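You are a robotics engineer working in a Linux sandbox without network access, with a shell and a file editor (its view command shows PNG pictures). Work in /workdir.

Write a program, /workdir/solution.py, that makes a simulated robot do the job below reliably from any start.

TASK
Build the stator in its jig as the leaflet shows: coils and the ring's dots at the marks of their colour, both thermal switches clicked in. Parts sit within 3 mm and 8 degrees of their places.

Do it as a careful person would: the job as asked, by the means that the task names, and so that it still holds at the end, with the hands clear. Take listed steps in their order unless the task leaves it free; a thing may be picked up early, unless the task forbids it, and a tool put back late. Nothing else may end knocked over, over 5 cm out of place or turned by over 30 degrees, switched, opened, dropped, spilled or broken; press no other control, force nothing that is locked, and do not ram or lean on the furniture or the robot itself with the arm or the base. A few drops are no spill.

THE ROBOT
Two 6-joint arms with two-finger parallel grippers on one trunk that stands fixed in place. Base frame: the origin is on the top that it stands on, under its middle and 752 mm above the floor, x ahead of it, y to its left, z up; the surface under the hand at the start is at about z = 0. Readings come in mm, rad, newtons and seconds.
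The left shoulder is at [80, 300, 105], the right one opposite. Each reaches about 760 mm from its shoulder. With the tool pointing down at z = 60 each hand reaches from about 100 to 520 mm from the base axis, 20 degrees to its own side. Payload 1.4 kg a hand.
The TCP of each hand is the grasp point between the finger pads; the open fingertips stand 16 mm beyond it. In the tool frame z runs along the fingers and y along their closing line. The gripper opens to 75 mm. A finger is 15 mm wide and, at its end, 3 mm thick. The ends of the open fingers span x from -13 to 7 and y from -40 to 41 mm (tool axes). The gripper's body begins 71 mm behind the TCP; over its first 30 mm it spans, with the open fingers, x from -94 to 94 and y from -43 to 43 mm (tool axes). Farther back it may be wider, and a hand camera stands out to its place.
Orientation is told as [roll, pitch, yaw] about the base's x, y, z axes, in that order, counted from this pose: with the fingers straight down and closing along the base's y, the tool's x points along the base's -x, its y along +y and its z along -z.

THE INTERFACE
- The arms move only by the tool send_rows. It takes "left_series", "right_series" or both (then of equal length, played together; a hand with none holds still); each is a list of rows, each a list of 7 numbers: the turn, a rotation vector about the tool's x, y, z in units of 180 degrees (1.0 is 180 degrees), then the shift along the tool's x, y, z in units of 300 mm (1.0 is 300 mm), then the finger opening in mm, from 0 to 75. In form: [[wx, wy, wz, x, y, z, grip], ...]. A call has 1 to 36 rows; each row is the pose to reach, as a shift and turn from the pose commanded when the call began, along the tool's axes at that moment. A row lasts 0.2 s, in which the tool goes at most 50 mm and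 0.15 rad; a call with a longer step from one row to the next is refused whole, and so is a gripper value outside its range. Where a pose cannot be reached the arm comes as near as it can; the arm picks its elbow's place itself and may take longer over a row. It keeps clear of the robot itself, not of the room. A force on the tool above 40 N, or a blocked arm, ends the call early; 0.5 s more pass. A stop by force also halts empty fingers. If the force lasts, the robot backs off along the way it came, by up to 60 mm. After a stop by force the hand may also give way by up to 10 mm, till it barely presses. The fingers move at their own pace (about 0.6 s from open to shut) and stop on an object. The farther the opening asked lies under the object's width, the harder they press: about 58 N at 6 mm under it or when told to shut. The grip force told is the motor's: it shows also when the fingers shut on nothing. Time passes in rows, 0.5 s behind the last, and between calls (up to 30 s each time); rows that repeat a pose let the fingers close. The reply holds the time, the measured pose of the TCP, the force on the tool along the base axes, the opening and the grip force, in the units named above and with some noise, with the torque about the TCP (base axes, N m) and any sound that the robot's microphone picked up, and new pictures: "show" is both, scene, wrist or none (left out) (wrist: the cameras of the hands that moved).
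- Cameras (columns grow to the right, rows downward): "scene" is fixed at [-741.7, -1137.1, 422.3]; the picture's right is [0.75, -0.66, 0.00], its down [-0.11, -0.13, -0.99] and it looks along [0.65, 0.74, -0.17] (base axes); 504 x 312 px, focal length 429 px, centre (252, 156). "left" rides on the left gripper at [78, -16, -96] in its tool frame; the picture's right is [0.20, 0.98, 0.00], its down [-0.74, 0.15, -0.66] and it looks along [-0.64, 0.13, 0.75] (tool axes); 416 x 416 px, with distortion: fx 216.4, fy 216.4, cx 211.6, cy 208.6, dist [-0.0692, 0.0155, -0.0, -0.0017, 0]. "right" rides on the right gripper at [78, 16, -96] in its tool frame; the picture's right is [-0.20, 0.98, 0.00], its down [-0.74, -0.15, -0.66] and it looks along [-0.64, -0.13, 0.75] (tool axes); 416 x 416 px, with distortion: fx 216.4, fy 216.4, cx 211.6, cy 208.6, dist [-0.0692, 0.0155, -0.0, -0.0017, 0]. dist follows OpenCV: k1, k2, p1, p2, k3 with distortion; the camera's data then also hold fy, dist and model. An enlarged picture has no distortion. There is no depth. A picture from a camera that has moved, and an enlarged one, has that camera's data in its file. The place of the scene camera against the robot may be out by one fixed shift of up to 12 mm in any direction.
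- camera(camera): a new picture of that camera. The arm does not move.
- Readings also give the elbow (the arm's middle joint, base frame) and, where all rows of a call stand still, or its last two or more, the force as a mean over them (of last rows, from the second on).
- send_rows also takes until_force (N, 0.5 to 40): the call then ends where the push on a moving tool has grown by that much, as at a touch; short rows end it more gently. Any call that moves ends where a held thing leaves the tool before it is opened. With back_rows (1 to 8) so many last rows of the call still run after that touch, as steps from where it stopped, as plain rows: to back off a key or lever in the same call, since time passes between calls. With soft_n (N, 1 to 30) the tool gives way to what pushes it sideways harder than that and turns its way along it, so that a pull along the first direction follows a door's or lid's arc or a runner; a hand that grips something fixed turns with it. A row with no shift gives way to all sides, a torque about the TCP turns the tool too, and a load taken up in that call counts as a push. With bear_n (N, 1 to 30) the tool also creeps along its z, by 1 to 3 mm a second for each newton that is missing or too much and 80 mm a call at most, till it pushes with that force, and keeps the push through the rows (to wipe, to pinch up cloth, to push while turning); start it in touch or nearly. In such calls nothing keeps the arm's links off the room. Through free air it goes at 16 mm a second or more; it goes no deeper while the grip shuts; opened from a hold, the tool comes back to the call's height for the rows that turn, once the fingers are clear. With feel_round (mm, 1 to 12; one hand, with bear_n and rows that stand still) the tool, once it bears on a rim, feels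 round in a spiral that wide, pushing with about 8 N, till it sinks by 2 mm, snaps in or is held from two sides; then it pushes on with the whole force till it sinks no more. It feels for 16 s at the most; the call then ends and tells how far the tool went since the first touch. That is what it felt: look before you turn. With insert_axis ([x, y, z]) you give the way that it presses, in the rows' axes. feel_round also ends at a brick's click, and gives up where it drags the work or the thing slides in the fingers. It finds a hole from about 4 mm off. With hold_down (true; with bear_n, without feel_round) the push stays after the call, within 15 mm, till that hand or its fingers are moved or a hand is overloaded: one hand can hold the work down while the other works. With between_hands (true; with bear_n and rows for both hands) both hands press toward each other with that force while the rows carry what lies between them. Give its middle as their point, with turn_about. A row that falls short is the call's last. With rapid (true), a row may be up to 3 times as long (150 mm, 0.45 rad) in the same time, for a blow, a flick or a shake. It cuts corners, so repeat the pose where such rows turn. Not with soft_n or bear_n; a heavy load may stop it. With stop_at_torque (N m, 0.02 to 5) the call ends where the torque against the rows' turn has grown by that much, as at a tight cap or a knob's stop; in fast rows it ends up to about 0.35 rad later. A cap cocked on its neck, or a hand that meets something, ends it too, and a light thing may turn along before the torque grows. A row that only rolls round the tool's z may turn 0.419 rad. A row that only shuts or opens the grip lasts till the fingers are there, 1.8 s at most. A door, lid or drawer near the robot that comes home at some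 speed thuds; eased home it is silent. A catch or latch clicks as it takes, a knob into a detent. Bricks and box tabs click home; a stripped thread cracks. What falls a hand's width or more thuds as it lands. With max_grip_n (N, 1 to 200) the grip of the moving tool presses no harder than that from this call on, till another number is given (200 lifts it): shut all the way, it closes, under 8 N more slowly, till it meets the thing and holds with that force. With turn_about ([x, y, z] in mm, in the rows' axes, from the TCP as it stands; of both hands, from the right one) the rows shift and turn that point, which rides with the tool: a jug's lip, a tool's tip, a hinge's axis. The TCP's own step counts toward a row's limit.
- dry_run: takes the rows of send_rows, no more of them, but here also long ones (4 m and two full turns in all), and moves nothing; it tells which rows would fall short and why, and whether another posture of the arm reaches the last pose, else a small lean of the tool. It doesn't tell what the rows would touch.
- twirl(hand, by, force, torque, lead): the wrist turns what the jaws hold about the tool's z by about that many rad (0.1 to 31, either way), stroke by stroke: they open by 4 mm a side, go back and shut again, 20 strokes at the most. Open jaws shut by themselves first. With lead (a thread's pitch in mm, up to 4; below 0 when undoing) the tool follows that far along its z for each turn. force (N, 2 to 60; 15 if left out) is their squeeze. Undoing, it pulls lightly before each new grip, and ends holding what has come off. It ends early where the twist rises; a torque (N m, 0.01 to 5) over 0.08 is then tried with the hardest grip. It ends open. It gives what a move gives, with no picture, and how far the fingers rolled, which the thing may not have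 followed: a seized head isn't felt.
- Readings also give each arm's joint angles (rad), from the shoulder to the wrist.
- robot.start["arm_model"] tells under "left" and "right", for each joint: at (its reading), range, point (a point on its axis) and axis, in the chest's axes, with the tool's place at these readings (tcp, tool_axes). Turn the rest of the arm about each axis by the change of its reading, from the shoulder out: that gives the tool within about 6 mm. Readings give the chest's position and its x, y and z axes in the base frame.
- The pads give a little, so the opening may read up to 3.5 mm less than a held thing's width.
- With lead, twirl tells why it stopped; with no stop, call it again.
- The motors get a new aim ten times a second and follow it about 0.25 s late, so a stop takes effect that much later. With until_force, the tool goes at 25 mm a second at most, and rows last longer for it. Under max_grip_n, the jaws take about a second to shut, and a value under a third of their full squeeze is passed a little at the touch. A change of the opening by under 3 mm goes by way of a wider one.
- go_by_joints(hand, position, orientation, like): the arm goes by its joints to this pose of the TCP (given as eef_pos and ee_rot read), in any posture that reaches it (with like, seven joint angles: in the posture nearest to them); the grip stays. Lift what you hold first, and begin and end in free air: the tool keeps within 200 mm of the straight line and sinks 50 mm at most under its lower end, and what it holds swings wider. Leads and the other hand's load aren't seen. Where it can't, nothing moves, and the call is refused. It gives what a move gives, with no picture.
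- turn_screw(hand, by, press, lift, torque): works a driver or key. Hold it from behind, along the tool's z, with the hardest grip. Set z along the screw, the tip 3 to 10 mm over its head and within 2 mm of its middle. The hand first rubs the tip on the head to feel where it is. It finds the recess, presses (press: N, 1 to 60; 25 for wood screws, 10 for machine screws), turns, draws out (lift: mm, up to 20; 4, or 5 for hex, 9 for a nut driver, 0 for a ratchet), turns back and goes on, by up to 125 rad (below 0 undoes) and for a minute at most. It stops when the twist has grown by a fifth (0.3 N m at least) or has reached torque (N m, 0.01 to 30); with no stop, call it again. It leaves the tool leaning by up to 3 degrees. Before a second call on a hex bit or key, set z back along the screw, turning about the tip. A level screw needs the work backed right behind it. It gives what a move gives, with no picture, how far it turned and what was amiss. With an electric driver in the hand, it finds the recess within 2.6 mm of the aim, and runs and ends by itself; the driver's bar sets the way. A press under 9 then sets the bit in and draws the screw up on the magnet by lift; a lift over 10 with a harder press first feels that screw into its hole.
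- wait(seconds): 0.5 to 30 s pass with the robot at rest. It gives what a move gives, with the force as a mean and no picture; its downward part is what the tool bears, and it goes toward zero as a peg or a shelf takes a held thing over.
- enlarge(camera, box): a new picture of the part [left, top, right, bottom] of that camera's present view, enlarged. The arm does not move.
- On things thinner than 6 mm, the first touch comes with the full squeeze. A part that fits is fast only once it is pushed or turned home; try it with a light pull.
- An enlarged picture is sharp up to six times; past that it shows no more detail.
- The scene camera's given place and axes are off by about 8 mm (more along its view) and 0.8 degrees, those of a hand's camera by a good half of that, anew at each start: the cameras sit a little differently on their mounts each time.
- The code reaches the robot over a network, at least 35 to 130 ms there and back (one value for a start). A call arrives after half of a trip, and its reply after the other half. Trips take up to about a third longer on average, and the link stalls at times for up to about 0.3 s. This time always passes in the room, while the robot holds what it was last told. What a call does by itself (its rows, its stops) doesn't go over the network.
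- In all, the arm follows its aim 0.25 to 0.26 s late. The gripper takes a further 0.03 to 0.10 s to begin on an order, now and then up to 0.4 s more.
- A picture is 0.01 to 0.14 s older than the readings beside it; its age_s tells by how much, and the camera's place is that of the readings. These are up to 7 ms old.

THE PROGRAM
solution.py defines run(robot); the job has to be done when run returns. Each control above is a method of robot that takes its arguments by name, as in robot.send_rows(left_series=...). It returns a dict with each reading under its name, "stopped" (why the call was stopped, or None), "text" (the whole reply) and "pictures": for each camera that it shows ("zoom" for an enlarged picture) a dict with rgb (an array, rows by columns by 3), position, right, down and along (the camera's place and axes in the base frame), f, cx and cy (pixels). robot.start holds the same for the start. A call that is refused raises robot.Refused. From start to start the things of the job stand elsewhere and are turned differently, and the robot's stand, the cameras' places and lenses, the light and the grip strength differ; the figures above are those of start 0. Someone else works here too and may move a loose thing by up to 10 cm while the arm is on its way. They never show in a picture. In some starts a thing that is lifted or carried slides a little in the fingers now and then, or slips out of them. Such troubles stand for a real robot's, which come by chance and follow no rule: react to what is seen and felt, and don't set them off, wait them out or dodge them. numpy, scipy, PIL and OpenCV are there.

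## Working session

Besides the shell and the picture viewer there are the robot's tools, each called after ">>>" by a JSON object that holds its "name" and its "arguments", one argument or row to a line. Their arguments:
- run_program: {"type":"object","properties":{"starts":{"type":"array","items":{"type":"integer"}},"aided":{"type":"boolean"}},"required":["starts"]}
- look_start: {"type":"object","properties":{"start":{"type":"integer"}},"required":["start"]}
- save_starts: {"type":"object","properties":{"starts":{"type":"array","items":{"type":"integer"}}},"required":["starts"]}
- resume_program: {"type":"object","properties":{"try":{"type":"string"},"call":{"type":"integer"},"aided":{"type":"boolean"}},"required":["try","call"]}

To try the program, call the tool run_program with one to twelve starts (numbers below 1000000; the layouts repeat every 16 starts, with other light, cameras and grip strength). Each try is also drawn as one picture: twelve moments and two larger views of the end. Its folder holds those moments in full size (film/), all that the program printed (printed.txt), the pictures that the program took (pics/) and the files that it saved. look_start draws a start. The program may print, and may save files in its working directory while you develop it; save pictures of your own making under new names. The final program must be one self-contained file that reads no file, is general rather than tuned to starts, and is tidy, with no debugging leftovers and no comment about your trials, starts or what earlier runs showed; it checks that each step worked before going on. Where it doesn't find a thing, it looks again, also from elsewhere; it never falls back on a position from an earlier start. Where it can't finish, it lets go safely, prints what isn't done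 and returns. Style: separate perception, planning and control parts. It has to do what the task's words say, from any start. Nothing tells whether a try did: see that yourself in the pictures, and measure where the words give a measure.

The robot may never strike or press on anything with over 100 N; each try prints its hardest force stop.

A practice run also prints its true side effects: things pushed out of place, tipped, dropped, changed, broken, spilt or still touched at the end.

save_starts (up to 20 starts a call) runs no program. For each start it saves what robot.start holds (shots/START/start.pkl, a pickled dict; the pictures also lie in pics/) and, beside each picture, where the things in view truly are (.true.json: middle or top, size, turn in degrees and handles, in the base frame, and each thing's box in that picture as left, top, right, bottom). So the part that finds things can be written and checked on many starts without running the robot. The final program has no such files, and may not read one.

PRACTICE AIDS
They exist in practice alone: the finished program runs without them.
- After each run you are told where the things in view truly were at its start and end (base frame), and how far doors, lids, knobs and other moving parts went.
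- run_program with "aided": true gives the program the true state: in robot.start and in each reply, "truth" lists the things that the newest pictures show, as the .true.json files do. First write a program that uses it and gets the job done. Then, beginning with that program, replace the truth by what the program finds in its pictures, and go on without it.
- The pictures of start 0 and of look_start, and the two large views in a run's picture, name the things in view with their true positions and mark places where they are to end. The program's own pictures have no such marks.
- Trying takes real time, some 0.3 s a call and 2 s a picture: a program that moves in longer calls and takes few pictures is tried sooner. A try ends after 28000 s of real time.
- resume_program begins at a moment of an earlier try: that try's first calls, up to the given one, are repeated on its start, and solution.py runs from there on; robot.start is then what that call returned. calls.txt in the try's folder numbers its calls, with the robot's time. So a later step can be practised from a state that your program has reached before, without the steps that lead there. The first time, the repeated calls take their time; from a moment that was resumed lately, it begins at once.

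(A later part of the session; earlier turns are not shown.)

```bash
cd /workdir && sed -n 250,490p src/e_planning.py; cat src/f_control.py
```

```text
                yield joints
                break


def calibration_poses(model, bench, count):
    """Joints with the jig in view that tell the most about the arm's errors, in a short round."""
    random, centre, options = np.random.default_rng(0), bench.jig[:3, 3], []
    for _ in range(1500):
        tool = looking_at(model, centre, random.uniform(200, 380), bearing_to(model.side, centre) + random.uniform(-1.5, 1.5),
                          random.uniform(-0.2, 0.6), random.uniform(-1.6, 1.6))
        joints = model.joints(shift(*random.uniform(-20, 20, 2)) @ tool)
        if len(options) < 120 and room(joints) > 0.08 and is_roomy(model, bench, joints, 35):
            eye = unit(model.camera(joints)[:3, 3] - centre)
            if eye[2] > 0.6:
                slope = model.sensitivity(joints, 0.0, centre) * model.SPREAD
                options.append((joints, slope / np.array([.3, .3, .3, .0015, .0015, .0015])[:, None]))
    information, chosen = np.eye(len(model.SPREAD)), []
    while options and len(chosen) < count:
        gains = [np.linalg.slogdet(information + slope.T @ slope)[1] for _, slope in options]
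        joints, slope = options.pop(int(np.argmax(gains)))
        information += slope.T @ slope
        chosen.append(joints)
    return chosen[:1] + sorted(chosen[1:], key=lambda joints: joints[5])


def route(model, bench, start, goal, opening, load=None):
    """Joint waypoints from start to goal that pass over the low things and round the tall ones, or None."""
    def bulk(joints):
        tool = model.tool(joints)
        return hand_bulk(tool, opening) + ([(load.part.body, tool @ load.pose)] if load else [])

    def raised(joints, extra=0.0):
        steps = [joints]
        for _ in range(12):
            missing = ceiling + extra - lowest(bulk(steps[-1]))
            if missing < 1:
                break
            tool = shift(z=min(missing + 1, 25)) @ model.tool(steps[-1])
            inward = unit((shoulder(model.side) - tool[:3, 3]) * (1, 1, 0))
            pivot, least = load.pose[:3, 3] if load else PAD, min(8, self_gap(steps[-1], opening))
            options = (reach(model, shift(*pull * inward) @ tool, 20 * DEG, pivot) for pull in (0, 4, -4, 10, -10, 20, -20))
            steps.append(next((joints for joints in options if joints is not None and self_gap(joints, opening) >= least), steps[-1]))
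        return steps

    @functools.cache
    def is_free(first, second):
        a, b = nodes[first], nodes[second]
        for joints in np.linspace(a, b, int(abs(b - a).max() / 0.06) + 3)[1:-1]:
            scene = bulk(joints)
            spare = 12 * min(1, abs(joints - a).max() / 0.3, abs(joints - b).max() / 0.3)  # the ends may lie nearer
            if lowest(scene) < floor or self_gap(joints, opening) < spare + nearest or gap(scene, tall, 13) < spare:
                return False
        return True

    ceiling, tall = bench.ceiling(load and load.part), bench.tall_things(model.side)
    up, down = raised(start), raised(goal)[::-1]
    nodes = [up[-1], down[0]]
    floor = min(ceiling - 6, *(lowest(bulk(joints)) - 3 for joints in nodes))
    nearest = min(0, *(self_gap(joints, opening) - 2 for joints in nodes))
    if is_free(0, 1):
        return up[1:] + down
    bearings = -SIDES[model.side] * np.linspace(start[0], goal[0], 3)
    bearings = [*bearings, bearings.min() - 0.4, bearings.max() + 0.4]
    rolls = {round(SIDES[model.side] * joints[5], 2) for joints in (start, goal, 0 * goal)}
    detours = [overlook(model, *station) for station in itertools.product(bearings, (150, 200, 290, 380), rolls)]
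    nodes += [raised(joints, 25)[-1] for joints in nodes + detours if joints is not None and self_gap(joints, opening) > nearest]
    lengths = np.array([[0.3 + np.linalg.norm(a - b) for a in nodes] for b in nodes])
    while True:
        distances, previous = dijkstra(lengths, indices=1, return_predecessors=True)
        if np.isinf(distances[0]):
            return None
        path = [0]
        while path[-1] != 1:
            path.append(previous[path[-1]])
        blocked = next((edge for edge in itertools.pairwise(path) if not is_free(*sorted(edge))), None)
        if blocked is None:
            return up[1:] + [nodes[index] for index in path[1:-1]] + down
        lengths[blocked] = lengths[blocked[::-1]] = np.inf


# ---- Choosing grips and carries ----

def posture_cost(model, tool, opening):
    """Cost of bringing the tool to a pose, by its tilt, its view, and how near the arm comes to its limits."""
    tilt = np.arccos(np.clip(-tool[2, 2], -1, 1)) / DEG
    if tilt > 72 or apart(tool[:3, 3], shoulder(model.side)) > 760 or lowest(hand_bulk(tool, opening)) < 0:
        return np.inf
    cost = tilt / 40 + (tilt / 42) ** 2 + 2 * max(0, (tool @ model.mount)[2, 2] + 0.45)
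    for pose in (tool, drawn_back(tool, 30)):
        joints = model.joints(pose)
        if room(joints) < JOINT_MARGIN or (spare := self_gap(joints, opening)) < 2:
            return np.inf
        cost += 0.05 / room(joints) + (7 / spare) ** 2
    return cost


def clearance_cost(bench, side, others, tool, opening):
    """Cost of the open hand's nearness to other things; only the fingertips may come right down to the bench."""
    hand = hand_bulk(tool, opening)
    least = min(gap(hand, others, 6), gap(hand, bench.tall_things(side), 12) - 6, lowest(hand[2:]) - 1)
    if abs(tool[2, 1]) > 0.15:
        least = gap(hand_bulk(drawn_back(tool, 25), opening), others, least)
    return np.inf if least < 0.5 else 3 / least - 0.5


def widest_opening(bench, part, tool, width):
    """How far the fingers can open round a part without coming near another thing."""
    others = bench.low_things(part)
    hands = ((spare, hand_scene(tool, width + spare)) for spare in (20, 16, 12, 9, 7))
    return width + next((spare for spare, hand in hands if gap(hand, others, 2) >= 2 and lowest(hand) > -1), 5)


class Stand:
    """A pose that a part is taken from or brought to, with the cost of each way (arm and grip) of holding it there."""

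    def __init__(self, models, bench, part, pose, others, toll=0.0, is_seat=False):
        self.bench, self.part, self.pose, self.others, self.is_seat = bench, part, pose, others, is_seat
        self.spare = 4 if is_seat else 10
        self.ways = list(itertools.product(models, part.sort.grips))
        self.costs = np.array([posture_cost(models[side], pose @ grip.tool, grip.width + self.spare) + (grip.cost + toll) / 2
                               + 5 * (is_seat and grip.is_sideways) for side, grip in self.ways])
        self.lifts = {}  # for the ways whose clearance has been reckoned: how far above this pose the part is let go

    def reckon_clearance(self, way):
        side, grip = self.ways[way]
        lifts = [lift for lift in (0, 10, 20, 30) if lift == 0 or self.is_seat and grip.is_sideways and lift < self.part.sort.rim - 15]
        cost, self.lifts[way] = min((lift / 10 + clearance_cost(self.bench, side, self.others, shift(z=lift) @ self.pose @ grip.tool,
                                                                grip.width + self.spare), lift) for lift in lifts)
        self.costs[way] += cost


class Move:
    """One carry, to a seat or to a place on the bench; its cost covers all carries up to the seat."""

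    def __init__(self, cost, start, way, goal):
        self.cost, self.part, self.start, self.goal = cost, start.part, start.pose, goal.pose
        self.way, (self.side, self.grip) = way, start.ways[way]
        self.is_final, self.lift = goal.is_seat, goal.lifts[way]


def cheapest_move(starts, seats, stops=()):
    """The first carry of the cheapest chain from one of some starts, by way of stops on the bench, to a seat; or None."""
    goals = [*seats, *stops]
    while True:
        table = np.array([goal.costs for goal in goals])
        onward = np.r_[np.zeros(len(seats)), np.full(len(stops), np.inf)]
        for _ in range(3 if stops else 0):
            onward[len(seats):] = (table + (table + onward[:, None]).min(0)).min(1)[len(seats):] + REGRIP_COST
        by_way = (table + onward[:, None]).min(0)
        stand = min(starts, key=lambda start: (start.costs + by_way).min())
        cost, carries = (stand.costs + by_way).min(), []
        if np.isinf(cost):
            return None
        while not stand.is_seat:
            way = (stand.costs + by_way).argmin()
            carries.append((stand, way, goals[(table[:, way] + onward).argmin()]))
            stand = carries[-1][2]
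        unsure = [(stand, way) for start, way, goal in carries for stand in (start, goal) if way not in stand.lifts]
        if not unsure:
            return Move(cost, *carries[0])
        unsure[0][0].reckon_clearance(unsure[0][1])


def free_places(bench, part):
    """Places on the bench where a part can be set down, well apart, those near the jig first."""
    clearing = Body([(prism(circle(part.body.radius + 22, 12), 0, 60), 'bench', 0)])
    others = bench.low_things() + bench.tall_things('left') + bench.tall_things('right')
    grid = itertools.product(np.arange(140, 560, 20), np.arange(-440, 441, 20))
    chosen = []
    for place in sorted(grid, key=lambda place: apart(place, bench.jig[:3, 3])):
        if all(apart(place, other) > 90 for other in chosen) and gap([(clearing, shift(*place))], others, 1) >= 1:
            chosen.append(place)
            yield shift(*place)


def next_move(models, bench, kind):
    """The next carry for a kind of part: into a seat if that can be done well, else by way of the bench."""
    parts = [part for part in bench.loose(kind) if bench.is_over_jig(part.centre)] or bench.loose(kind)
    starts = [Stand(models, bench, part, pose, bench.low_things(part)) for part in parts for pose in part.twins]
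    for start in starts:
        for way, toll in start.part.tolls.items():
            start.costs[way] += toll
    seats = [Stand(models, bench, parts[0], pose, bench.low_things(*parts), is_seat=True) for pose in bench.seats(kind)]
    if len(starts) == len(seats) == 2:  # the first of a pair should leave the second a seat that it can take
        plans = [[cheapest_move([start], [seat]) for start, seat in zip(starts, order)] for order in (seats, seats[::-1])]
        moves = min(plans, key=lambda plan: sum(move.cost if move else 20 for move in plan))
        move = min(filter(None, moves), key=lambda move: move.cost, default=None)
    else:
        move = cheapest_move(starts, seats)
    if move and move.cost < 7:
        return move
    sort, stops, places = parts[0].sort, [], list(itertools.islice(free_places(bench, parts[0]), 10))
    rounds = [(place, [0]) for place in places] + [(place, range(1, len(sort.rests))) for place in places]
    for count, (place, sides) in enumerate(rounds):
        stops += [Stand(models, bench, parts[0], place @ pose, bench.low_things(), sort.rests[index][1])
                  for index in sides if sort.rests[index][1] < np.inf for pose in sort.resting_poses(index, 45)]
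        move = cheapest_move(starts, seats, stops)
        if move and move.cost < 7 + count:
            break
    return move


def parking_pose(model, bench, load):
    """Where and how a part in the fingers can be set on the bench, or None."""
    sort, opening = load.part.sort, load.grip.width + 10
    for place in itertools.islice(free_places(bench, load.part), 20):
        options = []
        for index, (_, toll) in enumerate(sort.rests):
            for angle in np.arange(0, 360, 30) * DEG:
                goal = place @ turn(Z, angle) @ sort.rests[index][0]
                options.append((toll + 3 * bool(index) + posture_cost(model, goal @ inverse(load.pose), opening), goal))
        for cost, goal in sorted(options, key=lambda option: option[0]):
            if cost < np.inf and clearance_cost(bench, model.side, bench.low_things(load.part), goal @ inverse(load.pose), opening) < 2:
                return goal
    return None


def eased(goal, load):
    """A pose on the bench, tipped a little if the hand would else meet the bench before the part does."""
    hinge, options = (goal @ inverse(load.pose))[:3, 1], []
    for angle in np.array([0, 3, -3, 6, -6, 9, -9, 12, -12]) * DEG:
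        pose = turn(hinge, angle, apply(goal, load.part.body.centre)) @ goal
        pose = shift(z=-lowest([(load.part.body, pose)])) @ pose
        options.append((min(4, lowest(hand_bulk(pose @ inverse(load.pose), load.grip.width + 10)[2:])), pose))
    return max(options, key=lambda option: option[0])[1]


def pressing_way(models, bench, part):
    """The arm and the grip in whose pose a seated part is best pressed down."""
    stand = Stand(models, bench, part, part.pose, bench.low_things(part), is_seat=True)
    while (way := stand.costs.argmin()) not in stand.lifts:
        stand.reckon_clearance(way)
    return stand.ways[way]


# ======================================================================================
# Control
# ======================================================================================

FRICTION = np.array([0.3, 0.5, 0.45, 0.4, 0.4, 0.35]) * DEG  # how far a moving joint trails its command
STIFFNESS = np.array([80, 80, 80, 10, 10, 10])  # N m per rad
SHAKE = np.array([0.4, 0.65, -0.65, 0.45, 0.5, -0.48]) * DEG


class Failure(Exception):
    """A step did not work."""


class Arm:
    """One arm, led by joint angles. Rows count from the last command, so that command is kept track of."""

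    def __init__(self, robot, side):
        self.robot, self.side, self.reply = robot, side, robot.start
        self.opening, self.balance = 75.0, np.ones(3)
        self.load, self.snaps = None, 0
        self.trim, self.arrivals = np.array([0, 0, -0.2, 0, 0, 0]) * DEG, 3  # what the joints fall short by, on average
        self.lens = robot.start['pictures'][side]
        self.model = ArmModel(side, inverse(self._tool_reading()) @ camera_reading(self.lens))
        self.command = self.joints
        self.anchor()

    def _tool_reading(self):
        rotation = Rotation.from_euler('xyz', self.reply[self.side + '_ee_rot']).as_matrix()
        return frame(rotation @ DOWN, self.reply[self.side + '_eef_pos'])

    def _joints_at(self, tool):
        joints = backward(self.side, tool)
        return np.delete(self.reply[self.side + '_joint angles'], 2) if joints is None else joints

    @property
    def joints(self):
        return self._joints_at(self._tool_reading())

    @property
    def tool(self):
        return self.model.tool(self.joints, self.command - self.holding(self.joints))

    @property
    def width(self):
        return self.reply[self.side + '_width']

    @property
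    def is_empty(self):
        return self.width < 1.5

    def pushing(self, joints, point, force):
        """How far the commands must lead the joints for a force (N, base axes) at a point of the tool."""
        tool, points, axes = chain(self.side, joints)
        return np.cross(axes, apply(tool, point) - points) @ force / 1000 / STIFFNESS

    def holding(self, joints, share=1.0):
        """The command that holds the arm, and a share of its load's weight, at some joint angles."""
        if not self.load:
            return joints + self.trim
        part = self.load.part
        return joints + self.trim + self.pushing(joints, apply(self.load.pose, part.body.centre), share * part.sort.weight * Z)

    def anchor(self):
        """Commands the pose that the arm stands in, so that the command is known again."""
        self.command = np.clip(self.holding(self.joints), JOINT_LOW + 0.01, JOINT_HIGH - 0.01)
        tool = forward(self.side, self.command)
        with contextlib.suppress(self.robot.Refused):
            self.reply = self.robot.go_by_joints(
                hand=self.side, position=tool[:3, 3].tolist(), like=np.insert(self.command, 2, 0).tolist(),
                orientation=Rotation.from_matrix(tool[:3, :3] @ DOWN).as_euler('xyz').tolist())

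    def play(self, commands, opening=None, **options):
        """Sends one row for each joint command; steps that are too long for a row are split."""
        self.opening = self.opening if opening is None else float(np.clip(opening, 0, 75))
        path, last = [], self.command
        for goal in np.clip(commands, JOINT_LOW + 0.004, JOINT_HIGH - 0.004):
            for count in itertools.count(1):
                steps = np.linspace(last, goal, count + 1)
                tools = [forward(self.side, joints) for joints in steps]
                if all(np.linalg.norm(a[:3, 3] - b[:3, 3]) < 42 and angle_between(a, b) < 0.135 for a, b in zip(tools, tools[1:])):
                    break
            path += zip(steps[1:], tools[1:])
            last = goal
        for first in range(0, len(path), 36):
            origin = inverse(forward(self.side, self.command))
            twists = [to_twist(origin @ tool) for _, tool in path[first:first + 36]]
            rows = [[*(twist[3:] / np.pi).tolist(), *(twist[:3] / 300).tolist(), self.opening] for twist in twists]
            self.reply = self.robot.send_rows(**{self.side + '_series': rows}, **options)
            self.command = path[first + len(rows) - 1][0]
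            self.snaps += 'snap' in str(self.reply.get('heard'))
            trouble = self.reply['stopped'] or ('out of reach' in self.reply['text'] and 'the arm fell short')
            if trouble:
                self.anchor()
                raise Failure(trouble)
            if self.load and self.is_empty:
                raise Failure('it has left the fingers')

    def shaken(self, joints, strength=2.0, count=10):
        """Commands that swing round a goal and die away: friction then holds the joints close to it."""
        sizes = np.linspace(strength, 0.45, count) * (-1) ** np.arange(count)
        return [self.holding(joints) + SHAKE * size for size in np.repeat(sizes, 2)] + [self.holding(joints)]

    def go(self, waypoints, opening=None, shake=0.0):
        """Passes through joint waypoints and ends near the last one, the nearer the more it shakes there."""
        steps = np.diff([self.joints] + list(waypoints), axis=0)
        commands = [self.holding(joints) + FRICTION * np.tanh(step / (0.2 * DEG)) for joints, step in zip(waypoints, steps)]
        self.play(commands + (self.shaken(waypoints[-1], shake) if shake else commands[-1:]), opening)
        if shake and not (self.load and self.load.part.sort.weight > 2):
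            self.arrivals += 1
            self.trim += np.clip(waypoints[-1] - self.joints, -0.5 * DEG, 0.5 * DEG) / min(self.arrivals, 10)
        if shake >= 1.5: ARRIVALS.append((self.side, waypoints[-1], self.joints, shake, bool(self.load)))  #dbg

    def joints_for(self, tool, about=PAD):
        """Joints for a tool pose; near the wrist's limit the tool leans about one of its points."""
        joints = reach(self.model, tool, 20 * DEG, about, 0.015)
        joints = self.model.joints(tool) if joints is None else joints
        if room(joints) < -0.06:
            raise Failure('out of reach')
        return joints

    def slide(self, start, goal, pace, about=PAD):
        """Moves the tool along a line, by so many mm a swing, with a dither that takes the friction out."""
        count = int(np.ceil(np.linalg.norm(goal[:3, 3] - start[:3, 3]) / pace / 2)) * 2 + 2
        twist, commands = to_twist(inverse(start) @ goal), []
        for k in range(1, count + 1):
            joints = self.joints_for(start @ from_twist(twist * k / count), about)
            commands += [self.holding(joints) + SHAKE * 1.1 * (-1) ** (k + 1)] * 2
        self.play(commands + self.shaken(joints, 1.2, 6))

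    def bear(self, joints, point, forces, dither=0.0):
        """Stays sprung to some joint angles and adds a force at a point of the tool, one for each row."""
        self.play([self.holding(joints) + self.pushing(joints, point, force) + SHAKE * dither * (-1) ** (k // 2) * (k < len(forces) - 1)
                   for k, force in enumerate(forces)])

    def draw_back(self, distance):
        """Takes the open fingers off a part, with care over the first stretch."""
        start = self.tool
        self.slide(start, drawn_back(start, 12), 4)
        self.go([self.joints_for(drawn_back(start, step)) for step in np.linspace(18, distance, 3)])

    def set_fingers(self, opening):
        self.play([self.command] * 5, opening)

    def look(self, point=None, size=None):
        """A picture of the whole view, or an enlarged one of a patch of that size (mm) round a point."""
        if point is None:
            return self._picture(self.robot.camera(camera=self.side)['pictures'][self.side])
        lens = Picture(self.lens, self.tool @ self.model.mount, 1)
        half = np.clip(size / 2 * lens.scale(point), 35, lens.size.min() / 2)
        middle = np.clip(lens.project(point), half, lens.size - half)
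        box_ = [int(edge) for edge in np.r_[middle - half, middle + half]]
        return self._picture(self.robot.enlarge(camera=self.side, box=box_)['pictures']['zoom'])

    def _picture(self, data):
        picture = Picture(data, np.eye(4), self.balance)
        picture.data, picture.opening = data, self.width
        picture.joints = self._joints_at(camera_reading(data) @ inverse(self.model.nominal_mount))
        picture.lead = self.command - self.holding(picture.joints)
        return self.pose_picture(picture)

    def pose_picture(self, picture):
        """Gives one of this arm's pictures the poses of the camera and the hand, by the present model."""
        picture.pose = self.model.camera(picture.joints, picture.lead)
        picture.eye, picture.tool = picture.pose[:3, 3], picture.pose @ inverse(self.model.mount)
        picture.hand = hand_scene(picture.tool, picture.opening)
        return picture
```

```bash
cd /workdir && sed -n 1,310p src/g_job.py
```

```text
# ======================================================================================
# The job
# ======================================================================================

SLIPS = twist_grid(np.arange(-7, 7.1), 0, np.arange(-5, 10.1), 0, np.arange(-15, 15.1, 1.5) * DEG, 0)
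NUDGES = twist_grid(np.arange(-6, 6.1), np.arange(-6, 6.1), 0, 0, 0, np.arange(-6, 6.1, 2) * DEG)
PRESS = (.3, .6, 1, 1, 1, 1, 1, 1, 1)  # the share of the full push, row by row


class Cell:
    """The robot at its bench: moves the arms about and keeps the picture of the bench up to date."""

    def __init__(self, robot):
        self.arms = {side: Arm(robot, side) for side in SIDES}
        self.bench = Bench()
        self.busy = set(SIDES)  # the arms that are not parked

    @property
    def models(self):
        return {side: arm.model for side, arm in self.arms.items()}

    @property
    def arms_in_turn(self):
        return sorted(self.arms.values(), key=lambda arm: arm.side not in self.busy)

    def body_of(self, kind):
        return {'yoke': YOKE, 'wedge': WEDGE, 'switch': SWITCH, 'ring': ring_body(self.bench.marks), **COILS}[kind]

    # ---- Getting about ----

    def travel(self, arm, goal, opening=None, shake=0.0):
        """Takes an arm to some joint angles, once the other one is out of the way."""
        for side in self.busy - {arm.side}:
            self.park(self.arms[side])
        self.busy.add(arm.side)
        self._follow_route(arm, goal, opening, shake)

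    def park(self, arm):
        self._follow_route(arm, overlook(arm.model, self.bench.parking(arm.side), PARKING_RADIUS))
        self.busy.discard(arm.side)

    def _follow_route(self, arm, goal, opening=None, shake=0.0):
        waypoints = route(arm.model, self.bench, arm.joints, goal, max(opening or 0, arm.width), arm.load)
        if waypoints is None:
            raise Failure('no free way')
        if opening is not None and opening > arm.width + 3 and lowest(hand_scene(arm.tool, 0)) < self.bench.ceiling() - 8:
            arm.go(waypoints[:3])
            waypoints = waypoints[2:] or waypoints[-1:]
        arm.go(waypoints, opening, shake)

    def visit(self, arm, stations):
        """Takes the open hand to each of some joint angles that it can get to, and yields there."""
        for joints in stations:
            try:
                self.travel(arm, joints, 75)
            except Failure as failure:
                print(' visit', failure)  #dbg
                continue
            yield

    # ---- Finding things ----

    def set_up(self):
        """Finds the jig and the leaflet, and calibrates both arms."""
        bench, sweep, sightings = self.bench, [], []

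        def repose():
            for arm, picture in sweep:
                arm.pose_picture(picture)
            return [picture for _, picture in sweep]

        def sight(arm, picture):
            found = find_jig(picture, (bench.jig, bench.marks))
            if found:
                sightings.append((arm.side, picture.joints, picture.lead, inverse(picture.pose) @ found[1], found[3]))
                bench.jig = calibrate(self.models, sightings, bench.jig)

        for arm in self.arms.values():
            pictures = []
            for bearing, opening in ((-5, 75), (-50, 40), (-32, 75), (-15, 20), (20, 60)):
                arm.go([overlook(arm.model, SIDES[arm.side] * bearing * DEG, 170)], opening)
                pictures.append(arm.look())
            arm.balance = white_balance([picture.data for picture in pictures])
            for picture in pictures:
                picture.rgb *= arm.balance
            arm.model.mount = fit_mount(pictures, arm.model.mount)
            sweep += [(arm, picture) for picture in pictures]
        bench.leaflet = find_leaflet(repose())
        finds = [find_jig(picture) for picture in repose()]
        for radius, arm, bearing in itertools.product((300, 400), self.arms.values(), (-50, -25, 0)):
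            joints = overlook(arm.model, SIDES[arm.side] * bearing * DEG, radius)
            for _ in self.visit(arm, [joints] * (not any(finds) and is_roomy(arm.model, bench, joints, 25))):
                sweep.append((arm, arm.look()))
                finds.append(find_jig(sweep[-1][1]))
        if not any(finds):
            raise Failure('the jig is nowhere to be seen')
        _, pose, bench.marks, _ = max(filter(None, finds), key=lambda entry: entry[0])
        bench.jig, self.busy = shift(pose[0, 3], pose[1, 3], PLATE_TOP) @ turn(Z, heading(pose)), set(SIDES)
        for arm, picture in sweep:
            repose()
            sight(arm, picture)
        bench.leaflet = find_leaflet(repose())
        for arm in self.arms.values():
            for _ in self.visit(arm, calibration_poses(arm.model, bench, 10)):
                sight(arm, arm.look(bench.jig[:3, 3], 230))
        bench.leaflet = find_leaflet(repose())
        print('jig', bench.jig[:3, 3], heading(bench.jig) / DEG, ''.join(s[0][0] for s in sightings), bench.leaflet and bench.leaflet[1][:3, 3])  #dbg

    def clues(self, arm):
        """What the arm's view hints at and is not known: (kind, point, heading or None)."""
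        bench, picture = self.bench, arm.look()
        known = bench.low_things() + bench.tall_things(arm.side) + picture.hand
        return colour_patches(picture, known) + [clue for clue in dark_outlines(picture, picture.hand)
                                                 if cast(known, picture.eye, unit(clue[1] - picture.eye)[None])[3][0] < 0]

    def identify(self, arm, kind, point, angle):
        """Looks for a kind of thing that stands near a point: its pose, and how sure that is."""
        if kind == 'rack':
            bodies, size = [(RACK, np.eye(4))] + [(WEDGE, slot) for slot in RACK_SLOTS], 340
            poses, span = [turn(Z, angle + k * 2.5 * DEG) for k in range(-3, 4)], 45
        else:
            bodies, size = [(self.body_of(kind), np.eye(4))], 2 * self.body_of(kind).radius + 50
            poses, span = sort_of(kind).resting_poses(0, 7.5 if kind == 'yoke' else 12), 27
        pose, sureness = locate(arm.look(point, size), bodies, poses, point, span, self.bench.low_things())
        print(kind, point, pose[:3, 3], round(heading(pose) / DEG), round(sureness, 2))  #dbg
        return pose, sureness

    def take_stock(self, arm):
        """Notes the rack and the standing parts that show in the arm's view; goes nearer to what is doubtful."""
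        bench, clues, doubts = self.bench, self.clues(arm), []
        eye, count = (arm.tool @ arm.model.mount)[:3, 3], len(bench.parts)

        def is_news(kind, point):
            fresh = [(part.body, part.pose) for part in bench.parts[count:]]
            return ((bench.rack is None if kind == 'rack' else kind in bench.missing() - {'wedge'})
                    and cast(fresh, eye, unit(point - eye)[None])[3][0] < 0
                    and all(apart(point, part.centre) > 25 for part in bench.parts) and apart(point, bench.jig[:3, 3]) > 90)

        def note(kind, pose):
            if kind == 'rack':
                bench.rack = RACK, pose
                bench.parts += [Part('wedge', WEDGE, pose @ slot) for slot in RACK_SLOTS]
            else:
                bench.parts.append(Part(kind, self.body_of(kind), pose))

        for kind, point, angle in clues:
            if is_news(kind, point):
                pose, sureness = self.identify(arm, kind, point, angle)
                if sureness > (0.85 if kind == 'rack' else 0.55):
                    note(kind, pose)
                elif sureness > 0.25:
                    doubts.append((kind, point, pose, sureness))
        for kind, point, pose, sureness in doubts:
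            if is_news(kind, point):
                place = np.r_[pose[:2, 3], point[2]]
                for _ in self.visit(arm, itertools.islice(viewpoints(arm.model, bench, place, 300 if kind == 'rack' else 220), 1)):
                    pose, sureness = self.identify(arm, kind, place, heading(pose))
                if sureness > 0.47:
                    note(kind, pose)

    def rounds(self, is_needed):
        """Takes the arms over the bench, first near and then far, for as long as that is needed; yields each at each station."""
        for stations in ([(-5, 170), (35, 170), (35, 330), (0, 330), (-35, 330), (-45, 170), (-80, 170)],
                         [(75, 170), (120, 160), (-120, 160), (-160, 160), (-65, 300), (-20, 430), (15, 430)]):
            for arm in self.arms_in_turn:
                for bearing, radius in stations:
                    joints = overlook(arm.model, SIDES[arm.side] * bearing * DEG, radius)
                    if (is_needed() and is_roomy(arm.model, self.bench, joints)
                            and apart(arm.model.tool(joints)[:3, 3], self.bench.jig[:3, 3]) < 540):
                        yield from (arm for _ in self.visit(arm, [joints]))

    def survey(self):
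        for arm in self.rounds(self.bench.missing):
            self.take_stock(arm)

    def examine(self, arm, kind, point):
        """Looks from two sides for a part that may lie anyhow near a point, or have fallen into a seat; notes it."""
        bench, body, sort = self.bench, self.body_of(kind), sort_of(kind)
        for arm in sorted(self.arms.values(), key=lambda other: other is not arm):
            stations = list(itertools.islice(viewpoints(arm.model, bench, point, 210, (0.9, -0.9, 0, 1.6, -1.6)), 2))
            if len(stations) == 2:
                break
        pictures = [arm.look(point, 2 * body.radius + 90) for _ in self.visit(arm, stations)]
        if len(pictures) < 2:
            return
        seats = [seat for seat in bench.seats(kind) if apart(seat[:3, 3], point) < 40]
        resting = [pose for index in range(len(sort.rests)) for pose in sort.resting_poses(index, 12)]
        most_tilt = np.pi if len(sort.rests) > 1 else 55 * DEG
        pose, sureness = max([locate_anyhow(pictures, body, resting, most_tilt, point, bench.low_things())]
                             + [locate_over_seat(pictures, body, seat, sort.rim + 2, bench.low_things()) for seat in seats],
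                             key=lambda entry: entry[1])
        print(' examine', kind, point, sureness, pose is not None and (apply(pose, body.centre), pose[2, :3], heading(pose) / DEG), arm.robot.n)  #dbg
        if sureness > 0.45:
            part = Part(kind, body, pose)
            for seat in seats:
                error = to_twist(inverse(seat) @ pose)
                if np.hypot(*error[:2]) < 2.5 and error[2] < sort.rim - 3 and np.linalg.norm(error[3:]) < 6 * DEG:
                    part.pose, part.seated = seat, True
            bench.parts.append(part)

    def search(self, kind):
        """Looks for the parts that have gone astray, first round the point where the last one was."""
        bench, examined = self.bench, []
        spot = bench.losses[-1][1] if bench.losses else bench.jig[:3, 3]

        def wanted():
            return bench.missing() & {kind, *(lost for lost, _ in bench.losses)}

        def follow_clues(arm):
            clues = sorted(self.clues(arm), key=lambda clue: apart(clue[1], spot))
            for lost, point, _ in [clue for clue in clues if clue[0] in wanted()][:4]:
                is_known = any(part.kind == lost and np.linalg.norm(point - part.centre) < part.body.radius for part in bench.parts[count:])
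                if lost in wanted() and not is_known and all(lost != other or apart(point, place) > 20 for other, place in examined):
                    examined.append((lost, point))
                    self.examine(arm, lost, point)

        count, checked = len(bench.parts), set()
        for arm in self.arms_in_turn:
            stations = itertools.islice(viewpoints(arm.model, bench, spot * (1, 1, 0), 290), 3)
            for _ in self.visit(arm, (joints for joints in stations if wanted())):
                for part in [part for part in bench.parts[:count] if not part.seated and apart(part.centre, spot) < 120]:
                    if part not in checked and self.is_in_view(arm, part):
                        checked.add(part)
                        if not self.inspect(arm, part):
                            bench.strike_off(part)
                            count -= 1
                follow_clues(arm)
                if kind in wanted() and bench.is_over_jig(spot) and None not in checked:
                    checked.add(None)
                    self.examine(arm, kind, min([spot] + [apply(seat, self.body_of(kind).centre) for seat in bench.seats(kind)],
                                                key=lambda point: apart(point, spot) + 60 * (point is spot)))
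        for arm in self.rounds(wanted):
            follow_clues(arm)
        bench.losses = [loss for loss in bench.losses if loss[0] in bench.missing()]
        if kind in bench.missing():
            raise Failure('it is nowhere to be seen')

    # ---- Measuring ----

    def is_in_view(self, arm, part):
        tool = arm.tool
        lens = Picture(arm.lens, tool @ arm.model.mount, 1)
        return colour_agreement(lens, [(part.body, part.pose)], hand_scene(tool, arm.width) + self.bench.low_things(part))[1] > 0.65

    def inspect(self, arm, part):
        """Corrects the pose of a loose part in the arm's view; tells whether it was there."""
        picture, origin = arm.look(part.centre, 2 * part.body.radius + 30), shift(*part.centre)
        view = picture, origin, [(part.body, inverse(origin) @ part.pose)], picture.hand + self.bench.low_things(part)
        motion, share = search_edges(view, NUDGES, certainty(2.5, 2.5, 1.2, .007, .007, .04))
        print(' inspect', round(share, 2), tw(motion))  #dbg
        if share > 0.52:
            part.pose = origin @ motion @ inverse(origin) @ part.pose
        return share > 0.52

    def find_again(self, arm, part):
        """Makes sure of a loose part's pose; one that is not there is struck off."""
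        if self.inspect(arm, part):
            return
        picture = arm.look(part.centre, 2 * part.body.radius + 50)
        poses = [turn(Z, angle * DEG) @ part.pose for angle in range(0, 360, 12)]
        pose, sureness = locate(picture, [(part.body, np.eye(4))], poses, part.centre, 17, self.bench.low_things(part))
        print(' again', round(sureness, 2), tw(inverse(part.pose) @ pose))  #dbg
        if sureness < 0.55:
            self.bench.strike_off(part)
            raise Failure('it is not where it was')
        part.pose = pose
        raise Failure('it has shifted')

    def check_hold(self, arm):
        """Measures how the part lies in the fingers."""
        load = arm.load
        load.slip = load.slip * (1, 0, 1, 0, 1, 0)
        picture = arm.look(apply(arm.tool @ load.pose, load.part.body.centre), 2 * load.part.body.radius + 25)
        view = (picture, picture.tool @ shift(*PAD), [(load.part.body, shift(*-PAD) @ load.pose)],
                picture.hand + self.bench.low_things(load.part))
        motion, share = search_edges(view, SLIPS, certainty(1.5, 0.4, 1, .008, .03, .008))
        if share > 0.45:
            load.slip = to_twist(motion @ from_twist(load.slip))
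        print(' hold', round(share, 2), tw(from_twist(load.slip)), 'width', arm.width)  #dbg

    def register(self, arm, guide=None):
        """Looks at the jig and corrects the pose of a part that is seated in it.

        Returns the motion from the world as known to the world as this view has it, and the tool's pose.
        """
        bench, picture = self.bench, arm.look(self.bench.jig[:3, 3], 200)
        held = arm.load and arm.load.part
        others = picture.hand + ([(held.body, picture.tool @ arm.load.pose)] if held else [])
        seated = [part for part in bench.parts if part.seated]
        view = picture, bench.jig, [(jig_body(bench.marks), np.eye(4))], others + [(part.body, part.pose) for part in seated]
        motion, _, share = fit_edges([view], certainty(2, 2, 1, .003, .003, .01), (3, 1.5, 0.8, 0.6))
        world = bench.jig @ motion @ inverse(bench.jig)
        print('   world', round(share, 2), tw(motion))  #dbg
        if guide:
            others += [(body, world @ pose) for body, pose in bench.fixed() + [(part.body, part.pose) for part in seated if part is not guide]]
            view = picture, world @ guide.pose, [(guide.body, np.eye(4))], others
            motion, _, share = fit_edges([view], certainty(1, 1, .2, 1e-4, 1e-4, .02), (1.5, 0.8, 0.6))
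            print('   guide', round(share, 2), tw(motion))  #dbg
            if share > 0.4:
                guide.pose = guide.pose @ shift(motion[0, 3], motion[1, 3]) @ turn(Z, heading(motion))
            elif share:
                guide.confirmed = False
        return world, picture.tool

    def seat_error(self, arm, part):
        """How a part in the arm's view sits, as a twist from its seat; None if it does not show there."""
        world, _ = self.register(arm)
        others = [(body, world @ pose) for body, pose in self.bench.low_things(part)]
        picture = arm.look(part.centre + 8 * Z, 2 * part.body.radius + 40)
        lifts = twist_grid(0, 0, np.arange(-1, min(part.sort.rim + 6, 36), 0.5), 0, 0, 0)
```

```bash
cd /workdir && sed -n 310,610p src/g_job.py
```

```text
        lifts = twist_grid(0, 0, np.arange(-1, min(part.sort.rim + 6, 36), 0.5), 0, 0, 0)
        motion, share = search_edges((picture, world @ part.pose, [(part.body, np.eye(4))], picture.hand + others), lifts,
                                     certainty(.5, .5, 3, .01, .01, .02))
        print(' seated', round(share, 2), tw(motion), np.array(colour_agreement(picture, [(part.body, world @ part.pose @ motion)], picture.hand + others)))  #dbg
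        return to_twist(motion) if share > 0.45 else None

    # ---- Handling ----

    def pick(self, arm, part, grip):
        """Grips a part and lifts it a little."""
        def tool_at(distance):
            return drawn_back(part.pose @ grip.tool, distance)

        opening = grip.width + 11
        above = max(8, highest([(part.body, part.pose)]) + 10 - lowest(hand_scene(tool_at(0), opening)[:2]))
        self.travel(arm, arm.joints_for(tool_at(above + 10)), opening)
        self.find_again(arm, part)
        arm.go([arm.joints_for(tool_at(above))], shake=2)
        self.find_again(arm, part)
        arm.slide(tool_at(above), tool_at(0), 5)
        aim = np.zeros(3)
        for tries_left in (2, 1, 0):
            self.inspect(arm, part)
            slip = to_twist(inverse(arm.tool @ shift(*PAD)) @ tool_at(0) @ shift(*PAD))
            print(' at grip', tw(from_twist(slip)))  #dbg
            if (abs(slip[:3]) < (3, 2.5, 2.2)).all() or not tries_left:
                break
            aim += 0.6 * slip[:3]
            arm.go([arm.joints_for(tool_at(0) @ shift(*aim))], shake=1.3)
        if grip.is_sideways and lowest(hand_scene(tool_at(0), opening)) < lowest([(part.body, part.pose)]) + 2 and part.pose[2, 2] < 0.5:
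            arm.bear(arm.joints_for(tool_at(0) @ shift(*aim)), FINGERTIP * Z, [-force * Z for force in (1, 2, 2, 2, 2)], 0.5)
            slip = to_twist(inverse(arm.tool @ shift(*PAD)) @ tool_at(0) @ shift(*PAD))
            print(' touched', tw(from_twist(slip)))  #dbg
        arm.set_fingers(0)
        if arm.is_empty or abs(arm.width - grip.width) > 3.5:
            print(' width', arm.width)  #dbg
            arm.set_fingers(opening)
            arm.draw_back(30)
            raise Failure('no grip')
        start, arm.load = arm.tool, Load(part, grip, slip)
        part.seated = part.confirmed = False
        arm.go([arm.joints_for(shift(z=z) @ start) for z in (0, 0, 5, 10, 15, 20, 30)])
        self.check_hold(arm)

    def let_go(self, arm, pose):
        """Opens the fingers round a part that has been brought to a pose, and draws back."""
        part, width = arm.load.part, arm.load.grip.width
        part.pose, part.tolls, arm.load = pose, {}, None
        arm.play([arm.joints] * 2)
        arm.set_fingers(widest_opening(self.bench, part, arm.tool, width))
        arm.draw_back(30)

    def put_down(self, arm, goal):
        """Sets the part in the fingers on the bench."""
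        def tool_at(lift):
            return shift(z=lift) @ pose @ inverse(load.pose)

        load, pose, centre = arm.load, goal, apply(goal, arm.load.part.body.centre)
        self.travel(arm, arm.joints_for(tool_at(65)))
        picture = arm.look()
        if not is_vacant(picture, centre, load.part.body.radius, picture.hand + [(load.part.body, picture.tool @ load.pose)]):
            self.bench.clutter.append((Body([(prism(circle(25, 8), 0, 60), 'bench', 0)]), shift(*centre[:2])))
            raise Failure('the place is taken')
        arm.go([arm.joints_for(tool_at(z)) for z in (45, 22)], shake=1.6)
        self.check_hold(arm)
        pose = eased(goal, load)
        foot = apply(load.pose @ inverse(pose), centre * (1, 1, 0))
        arm.slide(tool_at(22), tool_at(1), 5, foot)
        arm.bear(arm.joints_for(tool_at(0), foot), foot, [-force * Z for force in (0, 1, 2, 3, 3, 3, 3)], 0.5)
        print(' down', tw(inverse(goal) @ arm.tool @ load.pose))  #dbg
        self.let_go(arm, goal)

    def tamp(self, part, proud):
        """Presses on a seated part, which stands so many mm proud, with shut fingers; returns the arm."""
        side, grip = pressing_way(self.models, self.bench, part)
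        arm, tool = self.arms[side], part.pose @ grip.tool
        tool = shift(z=min(highest([(part.body, part.pose)]), apply(tool, PAD)[2] + 9) - lowest(hand_scene(tool, 0)[:2])) @ tool
        self.travel(arm, arm.joints_for(shift(z=proud + 15) @ tool), 0, 1.6)
        world, snaps = self.register(arm)[0], arm.snaps
        arm.slide(shift(z=proud + 15) @ world @ tool, shift(z=1) @ world @ tool, 4)
        arm.bear(arm.joints_for(world @ tool), FINGERTIP * Z, [-1.3 * part.sort.push * share * Z for share in PRESS], 0.5)
        part.clicked |= arm.snaps > snaps
        arm.go([arm.joints_for(shift(z=z) @ tool) for z in (0, 5, 12, 22, proud + 22)])
        arm.set_fingers(40)
        return arm


class Insertion:
    """Threads the part that an arm holds into a seat, down to a height above it at which it is let go."""

    def __init__(self, cell, arm, seat, release_height):
        self.cell, self.arm, self.part, self.sort = cell, arm, arm.load.part, arm.load.part.sort
        self.guide = cell.bench.guide(self.part.kind)
        self.from_guide = inverse(self.guide.pose) @ seat if self.guide else seat
        self.seat, self.release_height, self.toe = seat, release_height, np.zeros(3)
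        self.aim, self.sightings = np.zeros(3), (1.2 / (0.3 + 0.25 * self.sort.weight)) ** 2

    @property
    def place(self):
        """The seat in the world as known."""
        return self.guide.pose @ self.from_guide if self.guide else self.from_guide

    def tool_at(self, pose):
        return self.seat @ shift(*self.aim) @ pose @ inverse(self.arm.load.pose)

    def joints_at(self, pose):
        return self.arm.joints_for(self.tool_at(pose), apply(self.arm.load.pose, self.toe))

    def slide(self, start, goal, pace):
        self.arm.slide(self.tool_at(start), self.tool_at(goal), pace, apply(self.arm.load.pose, self.toe))

    def offset(self, look=False):
        """Where the toe is, from its place in the seat."""
        tool = self.arm.tool
        if look:
            world, tool = self.cell.register(self.arm, self.guide)
            self.seat = world @ self.place
        pose = inverse(self.seat) @ tool @ self.arm.load.pose
        print('  offset', look, apply(pose, self.toe) - self.toe, tw(pose)[3:], self.arm.reply[self.arm.side + '_contact_force'])  #dbg
        return apply(pose, self.toe) - self.toe

    def bear(self, joints, forces, dither=0.0):
        self.arm.bear(joints, apply(self.arm.load.pose, self.toe), np.array(forces) @ self.seat[:3, :3].T, dither)

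    def is_lined_up(self, pose):
        """Looks how far the toe hangs from a pose, and learns from that unless it rests on something."""
        error = self.offset(look=True) - apply(pose, self.toe) + self.toe
        if error[2] < 3:
            self.sightings += 1
            self.aim -= np.clip(error, -5, 5) / self.sightings
        return error[2] >= 3 or np.hypot(*error[:2]) < 1.8

    def shove(self):
        """Slides the part over the rim that it rests on toward its hole, till it sinks or has passed it."""
        start, joints = self.offset(look=True), self.arm.joints
        way = unit(-start * (1, 1, 0))
        for force in np.arange(1.0, 4.7, 0.4):
            self.bear(joints, [(force - less) * way - 5 * Z for less in (0.3, 0.2, 0.1, 0, 0)], 0.7)
            now = self.offset()
            if now[2] < start[2] - 1.8 or now @ way > 1.2 + 0.6 * force:
                break

    def enter(self, pose, entry):
        """From a pose above the seat, sets the part on the rim and gets its toe into the hole."""
        above = shift(z=3.5) @ entry
        self.slide(pose, above, 6)
        for _ in range(2):
            if self.is_lined_up(above):
                break
            self.arm.go([self.joints_at(above)], shake=1.6)
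        self.bear(self.joints_at(entry), [-force * Z for force in (0, 1, 2, 3, 4, 4)])
        if self.offset()[2] > self.sort.rim - 2:
            self.shove()

    def press_home(self):
        """Pushes the part onto its seat; a switch ever harder till it clicks."""
        snaps = self.arm.snaps
        for push in (1, 1.25, 1.5):
            self.bear(self.joints_at(np.eye(4)), [-self.sort.push * push * share * Z for share in PRESS], 0.8)
            self.part.clicked = self.arm.snaps > snaps
            if self.part.kind != 'switch' or self.part.clicked or self.offset()[2] > 4:
                break

    def descend(self):
        """Slides the part down its hole; tells whether it got there."""
        lift, jams = self.offset()[2], 0
        while jams < 2 and lift < self.sort.rim + 8:
            goal = max(self.release_height, lift - 14)
            is_last = goal == self.release_height
            self.slide(shift(z=lift), shift(z=goal), 4)
            if goal == 0:
                self.press_home()
            lift = self.offset()[2]
            if self.part.clicked or is_last and lift < goal + max(2.5, self.sort.rim / 8):
                return True
            if lift > goal + 3.5 or is_last:
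                jams += 1
                if jams < 2:
                    self.shove()
                    lift = self.offset()[2]
        return False

    def run(self):
        """Leaves the part in its seat."""
        cell, arm = self.cell, self.arm
        pose = shift(z=max(cell.bench.ceiling(self.part) - self.seat[2, 3] - 6, self.sort.rim + 6))
        cell.travel(arm, self.joints_at(pose), shake=1.6)
        for mirror in ((1, 1), (1, -1)) * 2:
            self.toe, entry = self.sort.entry(mirror)
            self.is_lined_up(pose)
            cell.check_hold(arm)
            self.enter(pose, entry)
            if self.descend():
                self.part.seated = True
                return cell.let_go(arm, self.place)
            self.slide(shift(z=self.offset()[2]), pose, 8)
        raise Failure('it does not go in')


def confirm(cell, part):
    """Looks whether a part sits in its seat, and presses it down if it stands proud or has not clicked."""
    def measured(arm):
        if apart(arm.tool[:3, 3], part.centre) < 60 and (error := cell.seat_error(arm, part)) is not None:
            return error
        for arm in cell.arms_in_turn:
            for _ in cell.visit(arm, itertools.islice(viewpoints(arm.model, cell.bench, part.centre, 170), 3)):
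                if (error := cell.seat_error(arm, part)) is not None:
                    return error
        cell.bench.strike_off(part)
        raise Failure('it is not in its seat')

    error = measured(cell.arms_in_turn[0])
    for _ in range(2):
        if error[2] > 2 or part.kind == 'switch' and not part.clicked:
            error = measured(cell.tamp(part, max(0, error[2])))
    if np.linalg.norm(error[:3]) > 3 or part.kind == 'switch' and not part.clicked and error[2] > 0.7:
        part.pose, part.seated = part.pose @ from_twist(error), False
        raise Failure('it does not sit right')
    part.confirmed = True


def free_hands(cell):
    """After a mishap, leaves the arms with empty fingers."""
    for arm in cell.arms.values():
        if arm.load and arm.is_empty:
            arm.load.part.pose = arm.tool @ arm.load.pose
            cell.bench.strike_off(arm.load.part)
            arm.load = None
        if arm.load:
            goal = parking_pose(arm.model, cell.bench, arm.load)
            if goal is None:
                raise Failure('no room to put it down')
            cell.put_down(arm, goal)


def carry(cell, kind):
    """Takes one part of a kind to its seat, or to where it can be gripped anew."""
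    move = next_move(cell.models, cell.bench, kind)
    if move is None:
        for part in cell.bench.loose(kind):
            cell.bench.strike_off(part)
        raise Failure('there is no way to carry it')
    arm, part = cell.arms[move.side], move.part
    print('==', kind, move.side, move.cost, move.is_final, move.lift, move.part.centre, (move.start @ move.grip.tool)[2, :3], move.grip.width, arm.robot.n)  #dbg
    part.pose, part.tolls[move.way] = move.start, part.tolls.get(move.way, 0) + 2
    cell.pick(arm, part, move.grip)
    if move.is_final:
        Insertion(cell, arm, move.goal, move.lift).run()
    else:
        cell.put_down(arm, move.goal)


def unfinished(bench):
    """The kinds of which some part is not known to sit right, in the leaflet's order."""
    return [kind for kind, count in WANTED.items() if sum(part.confirmed for part in bench.seated(kind)) < count]


def assemble(cell):
    """Takes one step after another till all parts sit right, or till too many steps in a row bring no progress."""
    bench, most_seated, idle_steps = cell.bench, 0, 0
    while unfinished(bench):
        kind = unfinished(bench)[0]
        try:
            free_hands(cell)
            doubtful = [part for part in bench.seated(kind) if not part.confirmed]
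            if doubtful:
                confirm(cell, doubtful[0])
                CHECKPOINT(cell, 'done ' + kind)  #dbg
            elif kind in bench.missing():
                cell.search(kind)
            else:
                carry(cell, kind)
        except Failure as failure:
            print(f'{kind}: {failure}')
            MISHAP(cell, kind, failure)  #dbg
            idle_steps += 1
        seated = sum(part.confirmed for part in bench.parts)
        most_seated, idle_steps = max(most_seated, seated), 0 if seated > most_seated else idle_steps + 1
        if idle_steps > 24:
            raise Failure(f'a {kind} could not be found, reached or fitted')


def build(robot):
    cell = Cell(robot)
    try:
        cell.set_up()
        cell.survey()
        CHECKPOINT(cell, 'survey ' + str(cell.bench.missing()))  #dbg
        assemble(cell)
    except Failure as failure:
        MISHAP(cell, 'END', failure)  #dbg
    for side in list(cell.busy):
        cell.park(cell.arms[side])
```

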